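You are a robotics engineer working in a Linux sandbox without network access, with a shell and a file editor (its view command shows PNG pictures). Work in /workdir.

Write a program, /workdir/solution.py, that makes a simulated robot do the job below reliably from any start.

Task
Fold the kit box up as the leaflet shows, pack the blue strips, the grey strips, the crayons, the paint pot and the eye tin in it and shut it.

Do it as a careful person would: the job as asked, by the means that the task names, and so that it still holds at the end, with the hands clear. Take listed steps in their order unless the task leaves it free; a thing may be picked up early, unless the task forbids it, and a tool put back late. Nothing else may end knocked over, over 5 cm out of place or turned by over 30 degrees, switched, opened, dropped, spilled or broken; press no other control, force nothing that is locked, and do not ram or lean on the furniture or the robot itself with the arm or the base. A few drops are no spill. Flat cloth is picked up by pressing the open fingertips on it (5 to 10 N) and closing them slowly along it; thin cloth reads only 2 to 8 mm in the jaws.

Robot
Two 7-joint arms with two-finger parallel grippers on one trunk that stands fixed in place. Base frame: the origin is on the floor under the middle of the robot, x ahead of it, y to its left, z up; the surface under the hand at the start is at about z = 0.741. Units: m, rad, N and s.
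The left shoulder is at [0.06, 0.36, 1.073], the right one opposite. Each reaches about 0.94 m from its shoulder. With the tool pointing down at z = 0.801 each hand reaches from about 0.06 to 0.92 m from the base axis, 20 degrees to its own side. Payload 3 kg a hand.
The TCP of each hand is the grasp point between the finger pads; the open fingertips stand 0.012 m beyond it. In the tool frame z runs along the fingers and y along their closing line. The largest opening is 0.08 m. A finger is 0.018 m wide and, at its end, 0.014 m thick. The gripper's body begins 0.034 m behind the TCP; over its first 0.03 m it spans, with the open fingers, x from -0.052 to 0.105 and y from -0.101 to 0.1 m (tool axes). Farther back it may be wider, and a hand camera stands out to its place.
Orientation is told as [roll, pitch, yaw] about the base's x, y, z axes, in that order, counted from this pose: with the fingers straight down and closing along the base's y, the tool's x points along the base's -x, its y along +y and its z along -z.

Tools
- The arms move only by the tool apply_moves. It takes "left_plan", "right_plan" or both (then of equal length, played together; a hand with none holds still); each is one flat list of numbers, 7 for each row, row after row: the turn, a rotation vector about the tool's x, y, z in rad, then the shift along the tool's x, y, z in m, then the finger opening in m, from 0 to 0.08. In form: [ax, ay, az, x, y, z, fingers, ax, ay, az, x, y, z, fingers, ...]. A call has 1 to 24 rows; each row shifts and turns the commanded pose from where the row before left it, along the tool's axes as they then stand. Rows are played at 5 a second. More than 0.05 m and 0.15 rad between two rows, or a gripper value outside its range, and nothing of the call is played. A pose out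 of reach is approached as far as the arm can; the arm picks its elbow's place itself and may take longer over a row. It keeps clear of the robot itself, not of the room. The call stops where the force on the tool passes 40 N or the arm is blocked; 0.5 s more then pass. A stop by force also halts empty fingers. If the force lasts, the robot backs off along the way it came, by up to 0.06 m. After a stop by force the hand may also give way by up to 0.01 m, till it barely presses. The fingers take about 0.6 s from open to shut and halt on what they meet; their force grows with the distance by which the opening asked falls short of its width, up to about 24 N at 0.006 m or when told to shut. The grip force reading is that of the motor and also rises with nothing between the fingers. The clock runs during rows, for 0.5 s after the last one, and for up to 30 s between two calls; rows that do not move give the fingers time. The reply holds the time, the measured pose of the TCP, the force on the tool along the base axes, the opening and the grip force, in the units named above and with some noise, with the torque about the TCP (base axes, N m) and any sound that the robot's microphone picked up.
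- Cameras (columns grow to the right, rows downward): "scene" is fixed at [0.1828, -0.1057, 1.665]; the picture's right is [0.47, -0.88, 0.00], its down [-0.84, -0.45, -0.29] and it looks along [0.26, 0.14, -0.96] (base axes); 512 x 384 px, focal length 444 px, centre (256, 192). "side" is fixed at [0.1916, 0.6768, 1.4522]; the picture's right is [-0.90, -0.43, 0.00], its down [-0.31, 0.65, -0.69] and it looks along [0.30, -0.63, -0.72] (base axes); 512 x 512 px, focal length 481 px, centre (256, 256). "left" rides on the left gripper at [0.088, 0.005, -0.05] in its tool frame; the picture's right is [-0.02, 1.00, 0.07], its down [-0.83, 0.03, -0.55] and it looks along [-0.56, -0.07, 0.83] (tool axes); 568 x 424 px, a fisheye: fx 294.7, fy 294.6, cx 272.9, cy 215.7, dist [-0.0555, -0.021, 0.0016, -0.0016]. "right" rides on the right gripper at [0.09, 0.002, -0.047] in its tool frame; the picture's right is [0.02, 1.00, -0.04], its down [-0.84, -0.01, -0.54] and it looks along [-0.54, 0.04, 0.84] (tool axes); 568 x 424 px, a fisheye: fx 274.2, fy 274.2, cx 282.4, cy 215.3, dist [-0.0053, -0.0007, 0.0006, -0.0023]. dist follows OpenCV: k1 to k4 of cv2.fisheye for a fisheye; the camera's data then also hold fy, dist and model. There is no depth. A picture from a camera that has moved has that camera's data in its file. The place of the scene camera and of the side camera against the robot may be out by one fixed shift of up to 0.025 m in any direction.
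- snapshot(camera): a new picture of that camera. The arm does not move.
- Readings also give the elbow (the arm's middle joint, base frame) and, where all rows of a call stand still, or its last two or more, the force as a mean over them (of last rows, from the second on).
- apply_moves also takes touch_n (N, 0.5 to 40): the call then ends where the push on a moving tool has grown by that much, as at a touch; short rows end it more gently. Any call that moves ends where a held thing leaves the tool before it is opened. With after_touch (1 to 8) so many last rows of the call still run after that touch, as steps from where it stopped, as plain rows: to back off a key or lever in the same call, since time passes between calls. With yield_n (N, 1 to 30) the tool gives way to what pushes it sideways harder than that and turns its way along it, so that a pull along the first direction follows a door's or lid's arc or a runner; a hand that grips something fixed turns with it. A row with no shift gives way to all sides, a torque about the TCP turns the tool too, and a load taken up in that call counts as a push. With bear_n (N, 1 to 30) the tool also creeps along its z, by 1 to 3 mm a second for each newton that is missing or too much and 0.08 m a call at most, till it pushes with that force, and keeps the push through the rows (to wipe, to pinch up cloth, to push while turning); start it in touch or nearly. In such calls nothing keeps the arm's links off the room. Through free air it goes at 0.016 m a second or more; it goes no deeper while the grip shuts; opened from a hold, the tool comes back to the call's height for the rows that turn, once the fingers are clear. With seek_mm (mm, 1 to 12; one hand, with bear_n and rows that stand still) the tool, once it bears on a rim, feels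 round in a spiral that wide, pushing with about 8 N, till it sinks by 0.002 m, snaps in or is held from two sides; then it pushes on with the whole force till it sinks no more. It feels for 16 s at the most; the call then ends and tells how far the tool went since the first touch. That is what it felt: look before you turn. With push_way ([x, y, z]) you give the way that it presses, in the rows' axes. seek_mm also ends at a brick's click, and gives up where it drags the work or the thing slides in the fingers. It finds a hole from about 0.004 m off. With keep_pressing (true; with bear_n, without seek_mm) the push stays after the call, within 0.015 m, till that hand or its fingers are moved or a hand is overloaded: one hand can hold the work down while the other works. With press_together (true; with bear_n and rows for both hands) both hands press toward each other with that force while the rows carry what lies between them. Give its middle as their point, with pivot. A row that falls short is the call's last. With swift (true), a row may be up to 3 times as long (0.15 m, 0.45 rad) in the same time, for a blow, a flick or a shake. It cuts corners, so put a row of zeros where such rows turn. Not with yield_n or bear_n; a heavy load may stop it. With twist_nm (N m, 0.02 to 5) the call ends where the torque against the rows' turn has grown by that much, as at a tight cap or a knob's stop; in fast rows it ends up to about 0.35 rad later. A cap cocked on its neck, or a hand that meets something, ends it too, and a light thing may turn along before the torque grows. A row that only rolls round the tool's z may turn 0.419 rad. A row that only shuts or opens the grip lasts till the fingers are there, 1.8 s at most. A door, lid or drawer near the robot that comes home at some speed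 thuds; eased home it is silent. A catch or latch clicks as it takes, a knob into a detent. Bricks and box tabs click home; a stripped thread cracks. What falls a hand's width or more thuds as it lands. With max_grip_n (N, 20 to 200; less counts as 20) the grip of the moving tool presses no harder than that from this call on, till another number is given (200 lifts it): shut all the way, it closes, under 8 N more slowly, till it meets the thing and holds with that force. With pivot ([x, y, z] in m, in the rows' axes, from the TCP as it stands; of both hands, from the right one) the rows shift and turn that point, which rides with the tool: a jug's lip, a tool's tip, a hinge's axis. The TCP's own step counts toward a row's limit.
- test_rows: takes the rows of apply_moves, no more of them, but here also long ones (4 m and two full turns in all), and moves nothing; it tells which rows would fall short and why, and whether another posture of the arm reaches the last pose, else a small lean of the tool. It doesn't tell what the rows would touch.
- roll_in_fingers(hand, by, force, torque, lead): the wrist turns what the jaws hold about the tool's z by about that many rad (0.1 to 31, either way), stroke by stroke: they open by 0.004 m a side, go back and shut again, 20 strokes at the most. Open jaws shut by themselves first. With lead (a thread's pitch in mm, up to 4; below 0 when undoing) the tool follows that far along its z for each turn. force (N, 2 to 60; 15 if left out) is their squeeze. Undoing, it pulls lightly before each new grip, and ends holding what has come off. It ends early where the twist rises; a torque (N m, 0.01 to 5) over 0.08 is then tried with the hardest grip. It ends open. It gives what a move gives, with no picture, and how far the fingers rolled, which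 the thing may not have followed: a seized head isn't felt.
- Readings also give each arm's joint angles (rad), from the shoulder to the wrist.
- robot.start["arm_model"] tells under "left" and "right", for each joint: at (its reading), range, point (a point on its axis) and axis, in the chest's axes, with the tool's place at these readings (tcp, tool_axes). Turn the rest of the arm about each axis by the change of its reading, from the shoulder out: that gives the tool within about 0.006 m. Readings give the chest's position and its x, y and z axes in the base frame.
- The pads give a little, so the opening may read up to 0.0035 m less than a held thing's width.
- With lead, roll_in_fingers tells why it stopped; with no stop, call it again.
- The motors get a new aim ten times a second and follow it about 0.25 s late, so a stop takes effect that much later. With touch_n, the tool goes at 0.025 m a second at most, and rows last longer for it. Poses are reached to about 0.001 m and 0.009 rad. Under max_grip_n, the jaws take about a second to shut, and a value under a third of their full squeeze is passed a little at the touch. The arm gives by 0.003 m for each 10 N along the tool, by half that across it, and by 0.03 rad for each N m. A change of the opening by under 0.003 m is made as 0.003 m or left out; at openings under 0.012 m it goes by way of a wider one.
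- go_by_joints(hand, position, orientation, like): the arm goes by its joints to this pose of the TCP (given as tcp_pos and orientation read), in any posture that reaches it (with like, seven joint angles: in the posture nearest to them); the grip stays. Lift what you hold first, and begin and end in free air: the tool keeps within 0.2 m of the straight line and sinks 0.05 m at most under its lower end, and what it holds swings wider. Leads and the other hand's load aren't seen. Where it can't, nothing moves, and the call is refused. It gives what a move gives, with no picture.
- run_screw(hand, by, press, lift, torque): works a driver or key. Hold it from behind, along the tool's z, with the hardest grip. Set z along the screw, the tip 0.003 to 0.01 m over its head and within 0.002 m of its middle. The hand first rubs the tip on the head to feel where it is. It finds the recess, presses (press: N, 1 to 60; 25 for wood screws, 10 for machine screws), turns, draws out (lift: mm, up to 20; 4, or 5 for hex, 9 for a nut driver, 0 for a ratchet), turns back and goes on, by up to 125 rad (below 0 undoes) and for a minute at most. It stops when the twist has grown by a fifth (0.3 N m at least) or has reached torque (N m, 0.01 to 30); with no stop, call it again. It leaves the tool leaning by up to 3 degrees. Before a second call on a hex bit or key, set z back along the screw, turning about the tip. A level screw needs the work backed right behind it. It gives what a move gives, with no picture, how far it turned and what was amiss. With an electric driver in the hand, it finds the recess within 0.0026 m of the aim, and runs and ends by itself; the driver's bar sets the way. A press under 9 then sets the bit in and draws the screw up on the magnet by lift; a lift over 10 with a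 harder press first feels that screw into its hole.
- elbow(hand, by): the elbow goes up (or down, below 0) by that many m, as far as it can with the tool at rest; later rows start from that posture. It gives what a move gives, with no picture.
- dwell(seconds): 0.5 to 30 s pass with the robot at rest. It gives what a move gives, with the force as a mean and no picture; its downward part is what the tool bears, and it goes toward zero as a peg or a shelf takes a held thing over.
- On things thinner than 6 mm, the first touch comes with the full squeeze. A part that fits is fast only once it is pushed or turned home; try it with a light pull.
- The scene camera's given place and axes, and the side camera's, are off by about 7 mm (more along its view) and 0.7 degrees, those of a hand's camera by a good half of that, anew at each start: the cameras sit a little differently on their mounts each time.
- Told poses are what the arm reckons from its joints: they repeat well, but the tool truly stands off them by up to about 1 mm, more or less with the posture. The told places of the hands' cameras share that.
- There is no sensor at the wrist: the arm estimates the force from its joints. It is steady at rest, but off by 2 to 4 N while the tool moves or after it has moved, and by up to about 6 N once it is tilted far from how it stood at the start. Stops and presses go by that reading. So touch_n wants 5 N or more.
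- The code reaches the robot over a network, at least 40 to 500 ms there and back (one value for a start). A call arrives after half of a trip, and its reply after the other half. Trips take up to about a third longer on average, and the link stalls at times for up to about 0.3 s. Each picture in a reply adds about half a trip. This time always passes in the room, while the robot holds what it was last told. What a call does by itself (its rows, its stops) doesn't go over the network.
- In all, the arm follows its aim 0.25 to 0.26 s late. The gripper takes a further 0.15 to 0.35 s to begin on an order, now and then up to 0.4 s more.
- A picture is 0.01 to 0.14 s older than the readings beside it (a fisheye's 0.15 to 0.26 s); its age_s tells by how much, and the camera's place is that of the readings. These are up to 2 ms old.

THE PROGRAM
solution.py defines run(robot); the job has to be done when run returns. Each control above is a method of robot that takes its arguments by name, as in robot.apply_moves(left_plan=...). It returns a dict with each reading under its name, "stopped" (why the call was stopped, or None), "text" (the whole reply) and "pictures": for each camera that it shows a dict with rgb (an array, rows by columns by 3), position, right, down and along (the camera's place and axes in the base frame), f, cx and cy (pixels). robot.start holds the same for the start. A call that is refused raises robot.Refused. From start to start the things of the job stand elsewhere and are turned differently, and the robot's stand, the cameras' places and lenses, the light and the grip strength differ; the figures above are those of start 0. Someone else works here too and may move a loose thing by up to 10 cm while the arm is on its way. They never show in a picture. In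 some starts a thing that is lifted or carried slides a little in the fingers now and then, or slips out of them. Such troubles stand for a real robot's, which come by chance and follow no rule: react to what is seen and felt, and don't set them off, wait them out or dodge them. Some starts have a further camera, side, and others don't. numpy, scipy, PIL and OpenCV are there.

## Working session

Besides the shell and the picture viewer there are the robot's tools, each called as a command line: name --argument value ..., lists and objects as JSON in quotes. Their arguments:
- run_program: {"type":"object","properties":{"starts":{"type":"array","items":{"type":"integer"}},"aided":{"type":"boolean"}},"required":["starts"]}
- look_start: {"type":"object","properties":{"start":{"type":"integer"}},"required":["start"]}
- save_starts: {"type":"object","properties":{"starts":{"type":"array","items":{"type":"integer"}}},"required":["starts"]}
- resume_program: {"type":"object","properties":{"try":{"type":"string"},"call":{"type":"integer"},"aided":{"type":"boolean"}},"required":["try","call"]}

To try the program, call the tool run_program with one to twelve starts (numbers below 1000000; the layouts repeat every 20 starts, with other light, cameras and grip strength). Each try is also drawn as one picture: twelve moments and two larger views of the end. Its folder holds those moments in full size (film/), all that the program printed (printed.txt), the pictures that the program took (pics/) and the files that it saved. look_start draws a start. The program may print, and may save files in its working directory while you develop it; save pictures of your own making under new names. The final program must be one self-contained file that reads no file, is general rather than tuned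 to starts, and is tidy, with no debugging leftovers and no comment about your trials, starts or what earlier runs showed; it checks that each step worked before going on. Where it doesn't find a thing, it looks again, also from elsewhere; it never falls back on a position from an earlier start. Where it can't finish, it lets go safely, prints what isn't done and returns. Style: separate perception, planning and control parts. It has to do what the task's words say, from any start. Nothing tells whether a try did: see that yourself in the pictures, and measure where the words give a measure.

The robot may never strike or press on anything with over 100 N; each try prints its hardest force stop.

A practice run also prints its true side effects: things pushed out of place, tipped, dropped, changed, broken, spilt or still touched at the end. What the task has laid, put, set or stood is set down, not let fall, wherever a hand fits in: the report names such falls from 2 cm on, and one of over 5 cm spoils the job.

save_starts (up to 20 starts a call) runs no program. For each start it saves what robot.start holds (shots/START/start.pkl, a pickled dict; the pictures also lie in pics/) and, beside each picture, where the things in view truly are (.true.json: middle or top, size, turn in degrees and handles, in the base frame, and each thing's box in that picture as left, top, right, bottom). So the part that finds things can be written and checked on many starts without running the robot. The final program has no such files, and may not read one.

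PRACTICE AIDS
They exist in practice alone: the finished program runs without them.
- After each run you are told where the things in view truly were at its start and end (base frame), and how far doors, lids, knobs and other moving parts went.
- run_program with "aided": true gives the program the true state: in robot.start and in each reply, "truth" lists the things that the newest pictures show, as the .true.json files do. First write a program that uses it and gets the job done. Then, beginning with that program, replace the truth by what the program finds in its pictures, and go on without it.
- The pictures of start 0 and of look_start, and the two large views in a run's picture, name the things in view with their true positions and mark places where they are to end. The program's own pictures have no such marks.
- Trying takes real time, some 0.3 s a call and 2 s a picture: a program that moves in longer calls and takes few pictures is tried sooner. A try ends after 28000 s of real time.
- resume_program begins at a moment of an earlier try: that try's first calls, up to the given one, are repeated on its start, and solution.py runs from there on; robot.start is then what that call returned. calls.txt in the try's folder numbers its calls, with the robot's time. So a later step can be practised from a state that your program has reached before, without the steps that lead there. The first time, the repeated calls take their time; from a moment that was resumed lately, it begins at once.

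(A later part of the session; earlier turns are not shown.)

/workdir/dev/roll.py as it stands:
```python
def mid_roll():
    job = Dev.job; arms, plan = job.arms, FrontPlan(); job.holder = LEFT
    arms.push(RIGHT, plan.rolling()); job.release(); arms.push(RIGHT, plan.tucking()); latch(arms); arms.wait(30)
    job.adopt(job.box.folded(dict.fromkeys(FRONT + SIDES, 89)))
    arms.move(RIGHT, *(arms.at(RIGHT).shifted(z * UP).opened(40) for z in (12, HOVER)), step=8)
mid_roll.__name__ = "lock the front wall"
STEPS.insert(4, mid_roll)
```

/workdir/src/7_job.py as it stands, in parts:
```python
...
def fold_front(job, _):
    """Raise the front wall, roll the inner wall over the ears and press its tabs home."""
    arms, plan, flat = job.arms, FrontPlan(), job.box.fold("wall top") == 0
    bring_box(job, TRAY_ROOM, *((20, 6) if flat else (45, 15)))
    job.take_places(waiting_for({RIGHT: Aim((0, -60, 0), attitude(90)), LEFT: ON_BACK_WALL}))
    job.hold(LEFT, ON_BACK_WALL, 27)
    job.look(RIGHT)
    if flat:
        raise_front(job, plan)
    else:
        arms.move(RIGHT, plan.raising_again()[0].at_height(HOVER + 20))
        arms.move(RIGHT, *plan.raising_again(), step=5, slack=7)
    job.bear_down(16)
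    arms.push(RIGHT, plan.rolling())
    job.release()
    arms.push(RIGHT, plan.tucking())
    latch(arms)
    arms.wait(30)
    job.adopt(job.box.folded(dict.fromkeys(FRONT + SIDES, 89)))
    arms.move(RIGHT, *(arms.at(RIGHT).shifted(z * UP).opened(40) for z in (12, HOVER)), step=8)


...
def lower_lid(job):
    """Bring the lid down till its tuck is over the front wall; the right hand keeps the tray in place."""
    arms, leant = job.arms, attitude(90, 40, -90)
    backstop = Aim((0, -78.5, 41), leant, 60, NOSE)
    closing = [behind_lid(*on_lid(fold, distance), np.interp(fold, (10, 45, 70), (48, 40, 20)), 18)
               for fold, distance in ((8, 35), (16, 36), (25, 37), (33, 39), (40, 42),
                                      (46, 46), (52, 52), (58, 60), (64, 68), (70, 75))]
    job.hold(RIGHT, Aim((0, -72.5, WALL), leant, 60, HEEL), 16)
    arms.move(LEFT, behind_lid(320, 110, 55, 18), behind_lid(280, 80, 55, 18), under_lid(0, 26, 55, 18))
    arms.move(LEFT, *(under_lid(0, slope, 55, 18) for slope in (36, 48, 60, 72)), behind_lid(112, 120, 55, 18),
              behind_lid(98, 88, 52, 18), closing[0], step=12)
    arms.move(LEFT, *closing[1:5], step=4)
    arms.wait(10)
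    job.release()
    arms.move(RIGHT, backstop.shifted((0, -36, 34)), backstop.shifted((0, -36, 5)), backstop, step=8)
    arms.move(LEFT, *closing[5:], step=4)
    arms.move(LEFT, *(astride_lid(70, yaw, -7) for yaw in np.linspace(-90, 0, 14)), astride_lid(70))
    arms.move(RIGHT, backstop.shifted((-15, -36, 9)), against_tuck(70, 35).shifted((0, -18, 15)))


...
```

resume_program --try "073_start30" --call 246 --aided true

```text
start 30: the program ran to its end; ended at 625 s after 6 calls; force stops 1, the hardest at 48 N; side effects: kit box front is still touched; kit box inner is still touched; kit box lid is still touched; picture: runs/075_start30/film.png
truly, at the start (base frame, m): kit box middle [0.49, 0.268, 0.733], turned 7.0 degrees; blue strips middle [0.528, -0.089, 0.749], turned -101.0 degrees; kit box inside top [0.49, 0.27, 0.734], turned 7.0 degrees; grey strips middle [0.582, -0.079, 0.749], turned -98.0 degrees; crayons middle [0.402, -0.04, 0.749], turned 81.0 degrees; paint pot middle [0.467, -0.005, 0.758], turned 5.0 degrees; eye tin middle [0.466, -0.082, 0.75], turned 67.0 degrees; box leaflet middle [0.741, 0.297, 0.864], turned -92.0 degrees; packing board middle [0.491, -0.07, 0.735], turned -102.0 degrees; kit box right side middle [0.594, 0.282, 0.733], turned to 0.0 degrees (shut 90.0, open 0.0); kit box right back ear middle [0.582, 0.381, 0.733], turned to 0.0 degrees (shut 90.0, open 0.0); kit box right front ear middle [0.607, 0.18, 0.733], turned to -0.0 degrees (shut 90.0, open 0.0); kit box back wall middle [0.477, 0.368, 0.733], turned to -0.0 degrees (shut 90.0, open 0.0); kit box front wall middle [0.503, 0.169, 0.733], turned to -0.0 degrees (shut 90.0, open 0.0); kit box wall top middle [0.506, 0.142,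 0.733], turned to -0.0 degrees (shut 90.0, open 0.0); kit box right lid wing middle [0.559, 0.477, 0.733], turned to 0.0 degrees (shut 90.0, open 0.0)
truly, at the end (base frame, m): kit box middle [0.421, 0.24, 0.733], turned -2.0 degrees; blue strips middle [0.528, -0.089, 0.749], turned -101.0 degrees; kit box inside top [0.421, 0.242, 0.735], turned -2.0 degrees; grey strips middle [0.582, -0.079, 0.749], turned -98.0 degrees; crayons middle [0.402, -0.04, 0.749], turned 81.0 degrees; paint pot middle [0.467, -0.005, 0.758], turned 5.0 degrees; eye tin middle [0.466, -0.082, 0.75], turned 67.0 degrees; kit box right front ear middle [0.472, 0.166, 0.758], turned to 89.7 degrees (shut 90.0, open 0.0); kit box back wall middle [0.424, 0.341, 0.733], turned to 0.1 degrees (shut 90.0, open 0.0); kit box inner wall middle [0.42, 0.178, 0.767], turned to 129.7 degrees (shut 90.0, open 0.0); kit box wall top middle [0.419, 0.165, 0.784], turned to 19.8 degrees (shut 90.0, open 0.0); kit box front wall middle [0.419, 0.164, 0.757], turned to 90.2 degrees (shut 90.0, open 0.0); kit box left back ear middle [0.367, 0.316, 0.757], turned to 88.9 degrees (shut 90.0, open 0.0); kit box right side middle [0.504, 0.238, 0.757], turned to 87.6 degrees (shut 90.0, open 0.0); kit box right back ear middle [0.479, 0.313, 0.757], turned to 88.0 degrees (shut 90.0, open 0.0); kit box lid middle [0.427, 0.436, 0.733], turned to -0.0 degrees (shut 90.0, open 0.0)
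truly, parts that move: kit box right side turns from 90 (shut) to 0 (open) degrees: 0 at the start, 0 to 87.6 on the way, 87.6 at the end; kit box right back ear turns from 90 (shut) to 0 (open) degrees: 0 at the start, 0 to 88.1 on the way, 88 at the end; kit box right front ear turns from 90 (shut) to 0 (open) degrees: -0 at the start, -0 to 89.7 on the way, 89.7 at the end; kit box back wall turns from 90 (shut) to 0 (open) degrees: -0 at the start, -0 to 0.1 on the way, 0.1 at the end; kit box front wall turns from 90 (shut) to 0 (open) degrees: -0 at the start, -0 to 90.2 on the way, 90.2 at the end; kit box wall top turns from 90 (shut) to 0 (open) degrees: -0 at the start, -0.1 to 23 on the way, 19.8 at the end; kit box right lid wing turns from 90 (shut) to 0 (open) degrees: 0 at the start, 0 to 0.1 on the way, 0.1 at the end; kit box lid flap turns from 90 (shut) to 0 (open) degrees: 0.5 at the start, 0.5 to 0.5 on the way, 0.5 at the end
FAILED lock the front wall stopped in row 1 (left hand): the force on the tool passed its limit at 48 N (the readings are from after the stop); the commanded pose is now the measured one
```

```bash
cd /workdir && sed -n 10,24p runs/075_start30/log.txt | cut -c1-150; sed -n '25,$p' runs/075_start30/log.txt | grep "WT=\|^==" | sed 's/|.*WT=/ WT=/' | cut -c1-60; grep "lower_lid\|<release" runs/075_start30/log.txt | tail -9 | cut -c1-130
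```

```text
(no output)
```

```bash
cd /workdir && cat runs/075_start30/log.txt | cut -c1-170; grep -h "passed its limit" runs/07[0-3]*/log.txt | grep "^#" | cut -c1-150
```

```text
== 4 lock the front wall call 217 t=614.7
#218 push<mid_roll | r[44.5,-66.7,44.1] F[0,0,4] g39.8 | H[2,2,17] | fbe=88 ffe=90 fs=87 FW=90 IW=95 nbe=89 WT=23 | box[1, 1, 0] y0
#219 push<mid_roll | r[43.2,-66.8,39.9] F[1,0,4] g36.7 | H[2,1,17] | IW=103
#220 push<mid_roll | r[41.4,-67.0,36.0] F[-1,0,4] g32.9 | H[2,2,17] | FW=87 IW=111
#221 push<mid_roll | r[40.3,-68.0,32.0] F[0,2,4] g30.1 | H[2,0,17] | IW=120
#222 push<mid_roll | r[38.1,-69.2,27.4] F[1,2,3] g26.4 | H[0,1,17] | FW=90 IW=129 WT=21
#223 push<mid_roll | r[37.8,-69.6,26.5] F[-2,1,1] g22.9 | H[2,0,1] | box[0, -3, 0] y-1 | STOP the force on the tool passed its limit at 48 N
FAILED stopped in row 1 (left hand): the force on the tool passed its limit at 48 N (the readings are from after the stop); the commanded pose is now the measured one
== end 223 624.7 {'ffe': 90, 'WT': 20, 'IW': 130, 'nbe': 89, 'FW': 90, 'fbe': 88, 'fs': 88}
#339 ease_off<release | r[0.8,154.7,5.9] F[0,1,-1] g60.0 | STOP the force on the tool passed its limit at 40 N
#62 press<lift_flap | r[-137.8,-61.7,0.4] F[1,0,2] g0.0 | H[-1,0,4] | box[6, 0, 0] y0 | STOP the force on the tool passed its limit at 40 N
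#224 push<fold_front | r[45.6,-64.6,47.0] F[-1,0,4] g32.9 | H[-3,-1,1] | ffe=92 IW=17 WT=89 | box[0, 0, -1] y-0 | STOP the force on the tool passed it
#225 push<fold_front | r[42.4,-65.3,36.7] F[-1,2,1] g26.8 | H[2,0,1] | ffe=91 FW=90 WT=87 | STOP the force on the tool passed its limit at 65 N
#226 push<fold_front | r[48.1,-68.3,51.8] F[1,-2,6] g29.6 | H[1,1,4] | fs=74 | STOP the force on the tool passed its limit at 45 N
#46 drag_blank<bring_box | l[70.0,175.6,3.0] F[-2,0,1] g20.0 | r[-27.2,-73.0,2.9] F[0,0,0] g44.0 | box[-1, -3, 0] y-10 | STOP the force on the tool pa
#255 push<fold_front | r[38.9,-68.4,12.0] F[1,-2,0] g25.0 | H[1,0,1] | box[-1, -2, 0] y-1 | STOP the force on the tool passed its limit at 40 N
#288 push<fold_front | r[39.3,-69.0,13.9] F[1,-1,2] g23.0 | H[1,-1,-1] | STOP the force on the tool passed its limit at 40 N
#321 push<fold_front | r[38.8,-68.9,14.2] F[0,-2,0] g22.6 | H[1,0,2] | STOP the force on the tool passed its limit at 40 N
#694 lower_lid<shut | r[-0.1,-98.1,53.9] F[0,-4,5] g60.0 | BW=82 l=20 | box[-1, -26, 0] y0 | blue[-53,-23,12,90,0] | grey[-3,-24,12,-90,0] | crayons[-
#246 push<fold_front | r[38.8,-70.2,12.4] F[0,-2,3] g23.6 | H[0,2,4] | IW=65 WT=95 | STOP the force on the tool passed its limit at 40 N
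#278 push<fold_front | r[39.6,-69.3,12.9] F[0,1,0] g25.1 | H[0,3,1] | box[0, -3, 0] y-1 | STOP the force on the tool passed its limit at 40 N
#74 ease_off<release | l[62.3,23.9,3.2] F[-1,0,3] g80.0 | STOP the force on the tool passed its limit at 40 N
#106 ease_off<release | r[-56.7,-22.1,3.1] F[-2,1,1] g79.8 | STOP the force on the tool passed its limit at 40 N
```

```bash
cd /workdir && sed -i 's/job.bear_down(16)/job.bear_down(9)/' src/7_job.py && sed -i 's/job.holder = LEFT$/job.holder = LEFT; job.arms.sent[LEFT] = job.arms.measured(LEFT); job.bear_down(9)/' dev/roll.py && ./mk with=roll 073_start30 4
```

```text
resume 073_start30 call 217 lock the front wall
```

resume_program --try "073_start30" --call 246 --aided true

```text
start 30: the program ran to its end; ended at 1495 s after 391 calls; force stops 0; side effects: none; picture: runs/076_start30/film.png
truly, at the start (base frame, m): kit box middle [0.49, 0.268, 0.733], turned 7.0 degrees; blue strips middle [0.528, -0.089, 0.749], turned -101.0 degrees; kit box inside top [0.49, 0.27, 0.734], turned 7.0 degrees; grey strips middle [0.582, -0.079, 0.749], turned -98.0 degrees; crayons middle [0.402, -0.04, 0.749], turned 81.0 degrees; paint pot middle [0.467, -0.005, 0.758], turned 5.0 degrees; eye tin middle [0.466, -0.082, 0.75], turned 67.0 degrees; box leaflet middle [0.741, 0.297, 0.864], turned -92.0 degrees; packing board middle [0.491, -0.07, 0.735], turned -102.0 degrees; kit box right side middle [0.594, 0.282, 0.733], turned to 0.0 degrees (shut 90.0, open 0.0); kit box right back ear middle [0.582, 0.381, 0.733], turned to 0.0 degrees (shut 90.0, open 0.0); kit box right front ear middle [0.607, 0.18, 0.733], turned to -0.0 degrees (shut 90.0, open 0.0); kit box back wall middle [0.477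, 0.368, 0.733], turned to -0.0 degrees (shut 90.0, open 0.0); kit box front wall middle [0.503, 0.169, 0.733], turned to -0.0 degrees (shut 90.0, open 0.0); kit box wall top middle [0.506, 0.142, 0.733], turned to -0.0 degrees (shut 90.0, open 0.0); kit box right lid wing middle [0.559, 0.477, 0.733], turned to 0.0 degrees (shut 90.0, open 0.0)
truly, at the end (base frame, m): kit box middle [0.445, 0.247, 0.733], turned -6.0 degrees; blue strips middle [0.394, 0.254, 0.743], turned -96.0 degrees; kit box inside top [0.445, 0.249, 0.734], turned -6.0 degrees; grey strips middle [0.45, 0.249, 0.743], turned -96.0 degrees; crayons middle [0.419, 0.23, 0.762], turned 174.0 degrees; paint pot middle [0.49, 0.262, 0.753], turned 73.0 degrees; eye tin middle [0.424, 0.28, 0.763], turned 41.0 degrees; kit box wall top middle [0.437, 0.174, 0.78], turned to 83.5 degrees (shut 90.0, open 0.0); kit box front wall middle [0.437, 0.171, 0.757], turned to 89.4 degrees (shut 90.0, open 0.0); kit box lid flap middle [0.438, 0.182, 0.762], turned to 87.4 degrees (shut 90.0, open 0.0); kit box inner wall middle [0.438, 0.178, 0.758], turned to 95.6 degrees (shut 90.0, open 0.0); kit box back wall middle [0.453, 0.324, 0.757], turned to 87.3 degrees (shut 90.0, open 0.0); kit box lid middle [0.446, 0.254, 0.781], turned to 92.1 degrees (shut 90.0, open 0.0); kit box left lid wing middle [0.369, 0.259, 0.763], turned to 92.9 degrees (shut 90.0, open 0.0); kit box right lid wing middle [0.521, 0.243, 0.763], turned to 92.1 degrees (shut 90.0, open 0.0); kit box left side middle [0.363, 0.255, 0.757], turned to 89.1 degrees (shut 90.0, open 0.0)
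truly, parts that move: kit box right side turns from 90 (shut) to 0 (open) degrees: 0 at the start, 0 to 89.2 on the way, 89.2 at the end; kit box right back ear turns from 90 (shut) to 0 (open) degrees: 0 at the start, 0 to 90.1 on the way, 89.4 at the end; kit box right front ear turns from 90 (shut) to 0 (open) degrees: -0 at the start, -0 to 90.1 on the way, 89.6 at the end; kit box back wall turns from 90 (shut) to 0 (open) degrees: -0 at the start, -0.8 to 90.6 on the way, 87.3 at the end; kit box front wall turns from 90 (shut) to 0 (open) degrees: -0 at the start, -0 to 90.6 on the way, 89.4 at the end; kit box wall top turns from 90 (shut) to 0 (open) degrees: -0 at the start, -0 to 89.3 on the way, 83.5 at the end; kit box right lid wing turns from 90 (shut) to 0 (open) degrees: 0 at the start, 0 to 160.1 on the way, 92.1 at the end; kit box inner wall turns from 90 (shut) to 0 (open) degrees: 66.9 at the start, 66.9 to 130.5 on the way, 95.6 at the end
```

```bash
cd /workdir && L=runs/076_start30/log.txt; sed -n 2,24p $L | cut -c1-150; sed -n '25,$p' $L | grep "WT=\|^==" | sed 's/|.*WT=/ WT=/' | cut -c1-60; grep "lower_lid\|<release" $L | tail -9 | cut -c1-130
```

```text
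#218 press<bear_down | l[-12.4,110.3,3.2] F[3,0,7] g80.0 | fbe=88 ffe=90 fs=87 FW=90 IW=68 nbe=89 WT=23 | box[1, 1, 0] y0
#219 push<mid_roll | r[44.1,-66.4,43.8] F[1,1,5] g39.8 | H[0,0,11] | IW=96
#220 push<mid_roll | r[43.2,-66.4,39.8] F[1,1,5] g36.7 | H[1,0,8] | IW=103
#221 push<mid_roll | r[41.7,-66.8,35.9] F[-1,0,5] g32.9 | H[1,0,7] | FW=87 IW=111
#222 push<mid_roll | r[39.9,-67.5,31.5] F[2,1,4] g30.1 | H[0,0,11] | IW=119
#223 push<mid_roll | r[38.2,-69.5,27.3] F[-1,1,3] g26.2 | H[0,0,8] | FW=90 IW=127 WT=20 | box[0, -2, 0] y0
#224 push<mid_roll | r[38.2,-70.3,25.4] F[-2,1,5] g22.6 | H[1,-1,7] | IW=130
#225 push<mid_roll | r[38.6,-66.5,20.8] F[-3,-1,2] g31.8 | H[1,0,7] | IW=127 WT=18
#226 push<mid_roll | r[39.1,-66.6,13.5] F[-3,-1,5] g31.9 | H[0,1,12] | IW=130
#227 ease_off<release | l[-12.9,109.0,24.1] F[3,0,0] g80.0 | IW=128 | box[0, -4, 0] y0
#228 push<mid_roll | r[39.2,-69.1,13.5] F[-3,0,5] g28.6 | IW=130 WT=20
#229 push<mid_roll | r[39.8,-71.3,13.3] F[-2,0,1] g24.3 | IW=127 WT=30 | box[2, -4, 0] y-2 | STOP the held thing left the tool
#230 push<mid_roll | r[39.8,-71.3,13.4] F[-1,0,0] g24.3
#231 push<mid_roll | r[39.9,-72.4,13.4] F[-1,-1,4] g20.7 | WT=36
#232 push<mid_roll | r[39.4,-72.9,13.1] F[0,0,1] g12.0 | WT=48 | box[0, -1, 0] y-1 | STOP the held thing left the tool
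#233 push<mid_roll | r[40.5,-72.5,13.3] F[0,-1,3] g16.3 | IW=124 WT=44
#234 press<latch | r[40.3,-72.9,12.4] F[0,-1,3] g8.9 | IW=122 WT=58 | box[1, 1, 0] y0
#235 press<latch | r[42.4,-70.4,9.5] F[-4,-9,31] g12.2 | IW=107 WT=70 | box[3, 3, 0] y-1
#236 press<latch | r[41.3,-72.0,10.5] F[-1,-2,2] g9.3 | WT=72 | box[1, 2, 1] y0
#237 press<latch | r[42.2,-69.4,7.4] F[-7,-8,30] g12.3 | fs=89 IW=92 WT=89 | box[2, 3, 0] y-1 | SND heard: click, click
#239 mid_roll | r[43.2,-70.7,73.1] F[-1,1,1] g40.4
#240 mid_roll | r[43.9,-68.9,87.5] F[-2,0,1] g40.4
== 5 lock the front wall call 240 t=694.8
== 6 crease the lid's flaps call 246 t=705.7
#261 let_go_of_tray<bring_box  WT=87
== 7 raise the back wall call 364 t=989.0
#386 let_go_of_tray<raise_back_wall  WT=84
== 8 pack the blue strips call 392 t=1070.5
== 9 pack the grey strips call 432 t=1151.7
== 10 pack the crayons call 468 t=1214.3
== 11 pack the paint pot call 504 t=1275.9
== 12 pack the eye tin call 540 t=1335.7
== 13 shut the lid call 576 t=1393.2
== end 608 1493.9 {'BW': 87, 'ffe': 90, 'WT': 84, 'IW': 96, 
#582 hold<lower_lid | r[-0.2,-65.3,115.0] F[-2,1,0] g60.0
#586 lower_lid<shut | l[17.5,230.3,66.3] F[4,1,1] g66.0 | H[-4,0,15]
#587 lower_lid<shut | l[17.8,79.2,77.5] F[4,2,3] g66.0 | H[-2,1,16] | BW=90 fbe=90 l=7
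#588 lower_lid<shut | l[17.9,57.7,76.5] F[3,4,2] g66.0 | H[-4,-1,15] | l=38
#590 ease_off<release | r[0.9,-65.4,72.1] F[-2,0,0] g60.0 | eye[-24,31,32,47,0]
#591 lower_lid<shut | r[-0.7,-85.3,34.6] F[-1,-4,2] g60.0
#592 lower_lid<shut | l[18.4,14.7,72.8] F[2,0,3] g65.8 | IW=96 l=70 | box[1, 2, 0] y-0
#593 lower_lid<shut | l[-22.6,50.2,53.8] F[4,0,3] g66.1 | box[-1, 1, 0] y1 | crayons[-25,-19,31,180,0]
#594 lower_lid<shut | r[-14.6,-112.5,101.3] F[-3,0,1] g60.0
```

```bash
cd /workdir && sed -i 's/job.hold(RIGHT, Aim((0, -72.5, WALL), leant, 60, HEEL), 16)/job.hold(RIGHT, Aim((0, -71.5, WALL), leant, 60, HEEL), 22)/' src/7_job.py
./mk
```

```text
(no output)
```

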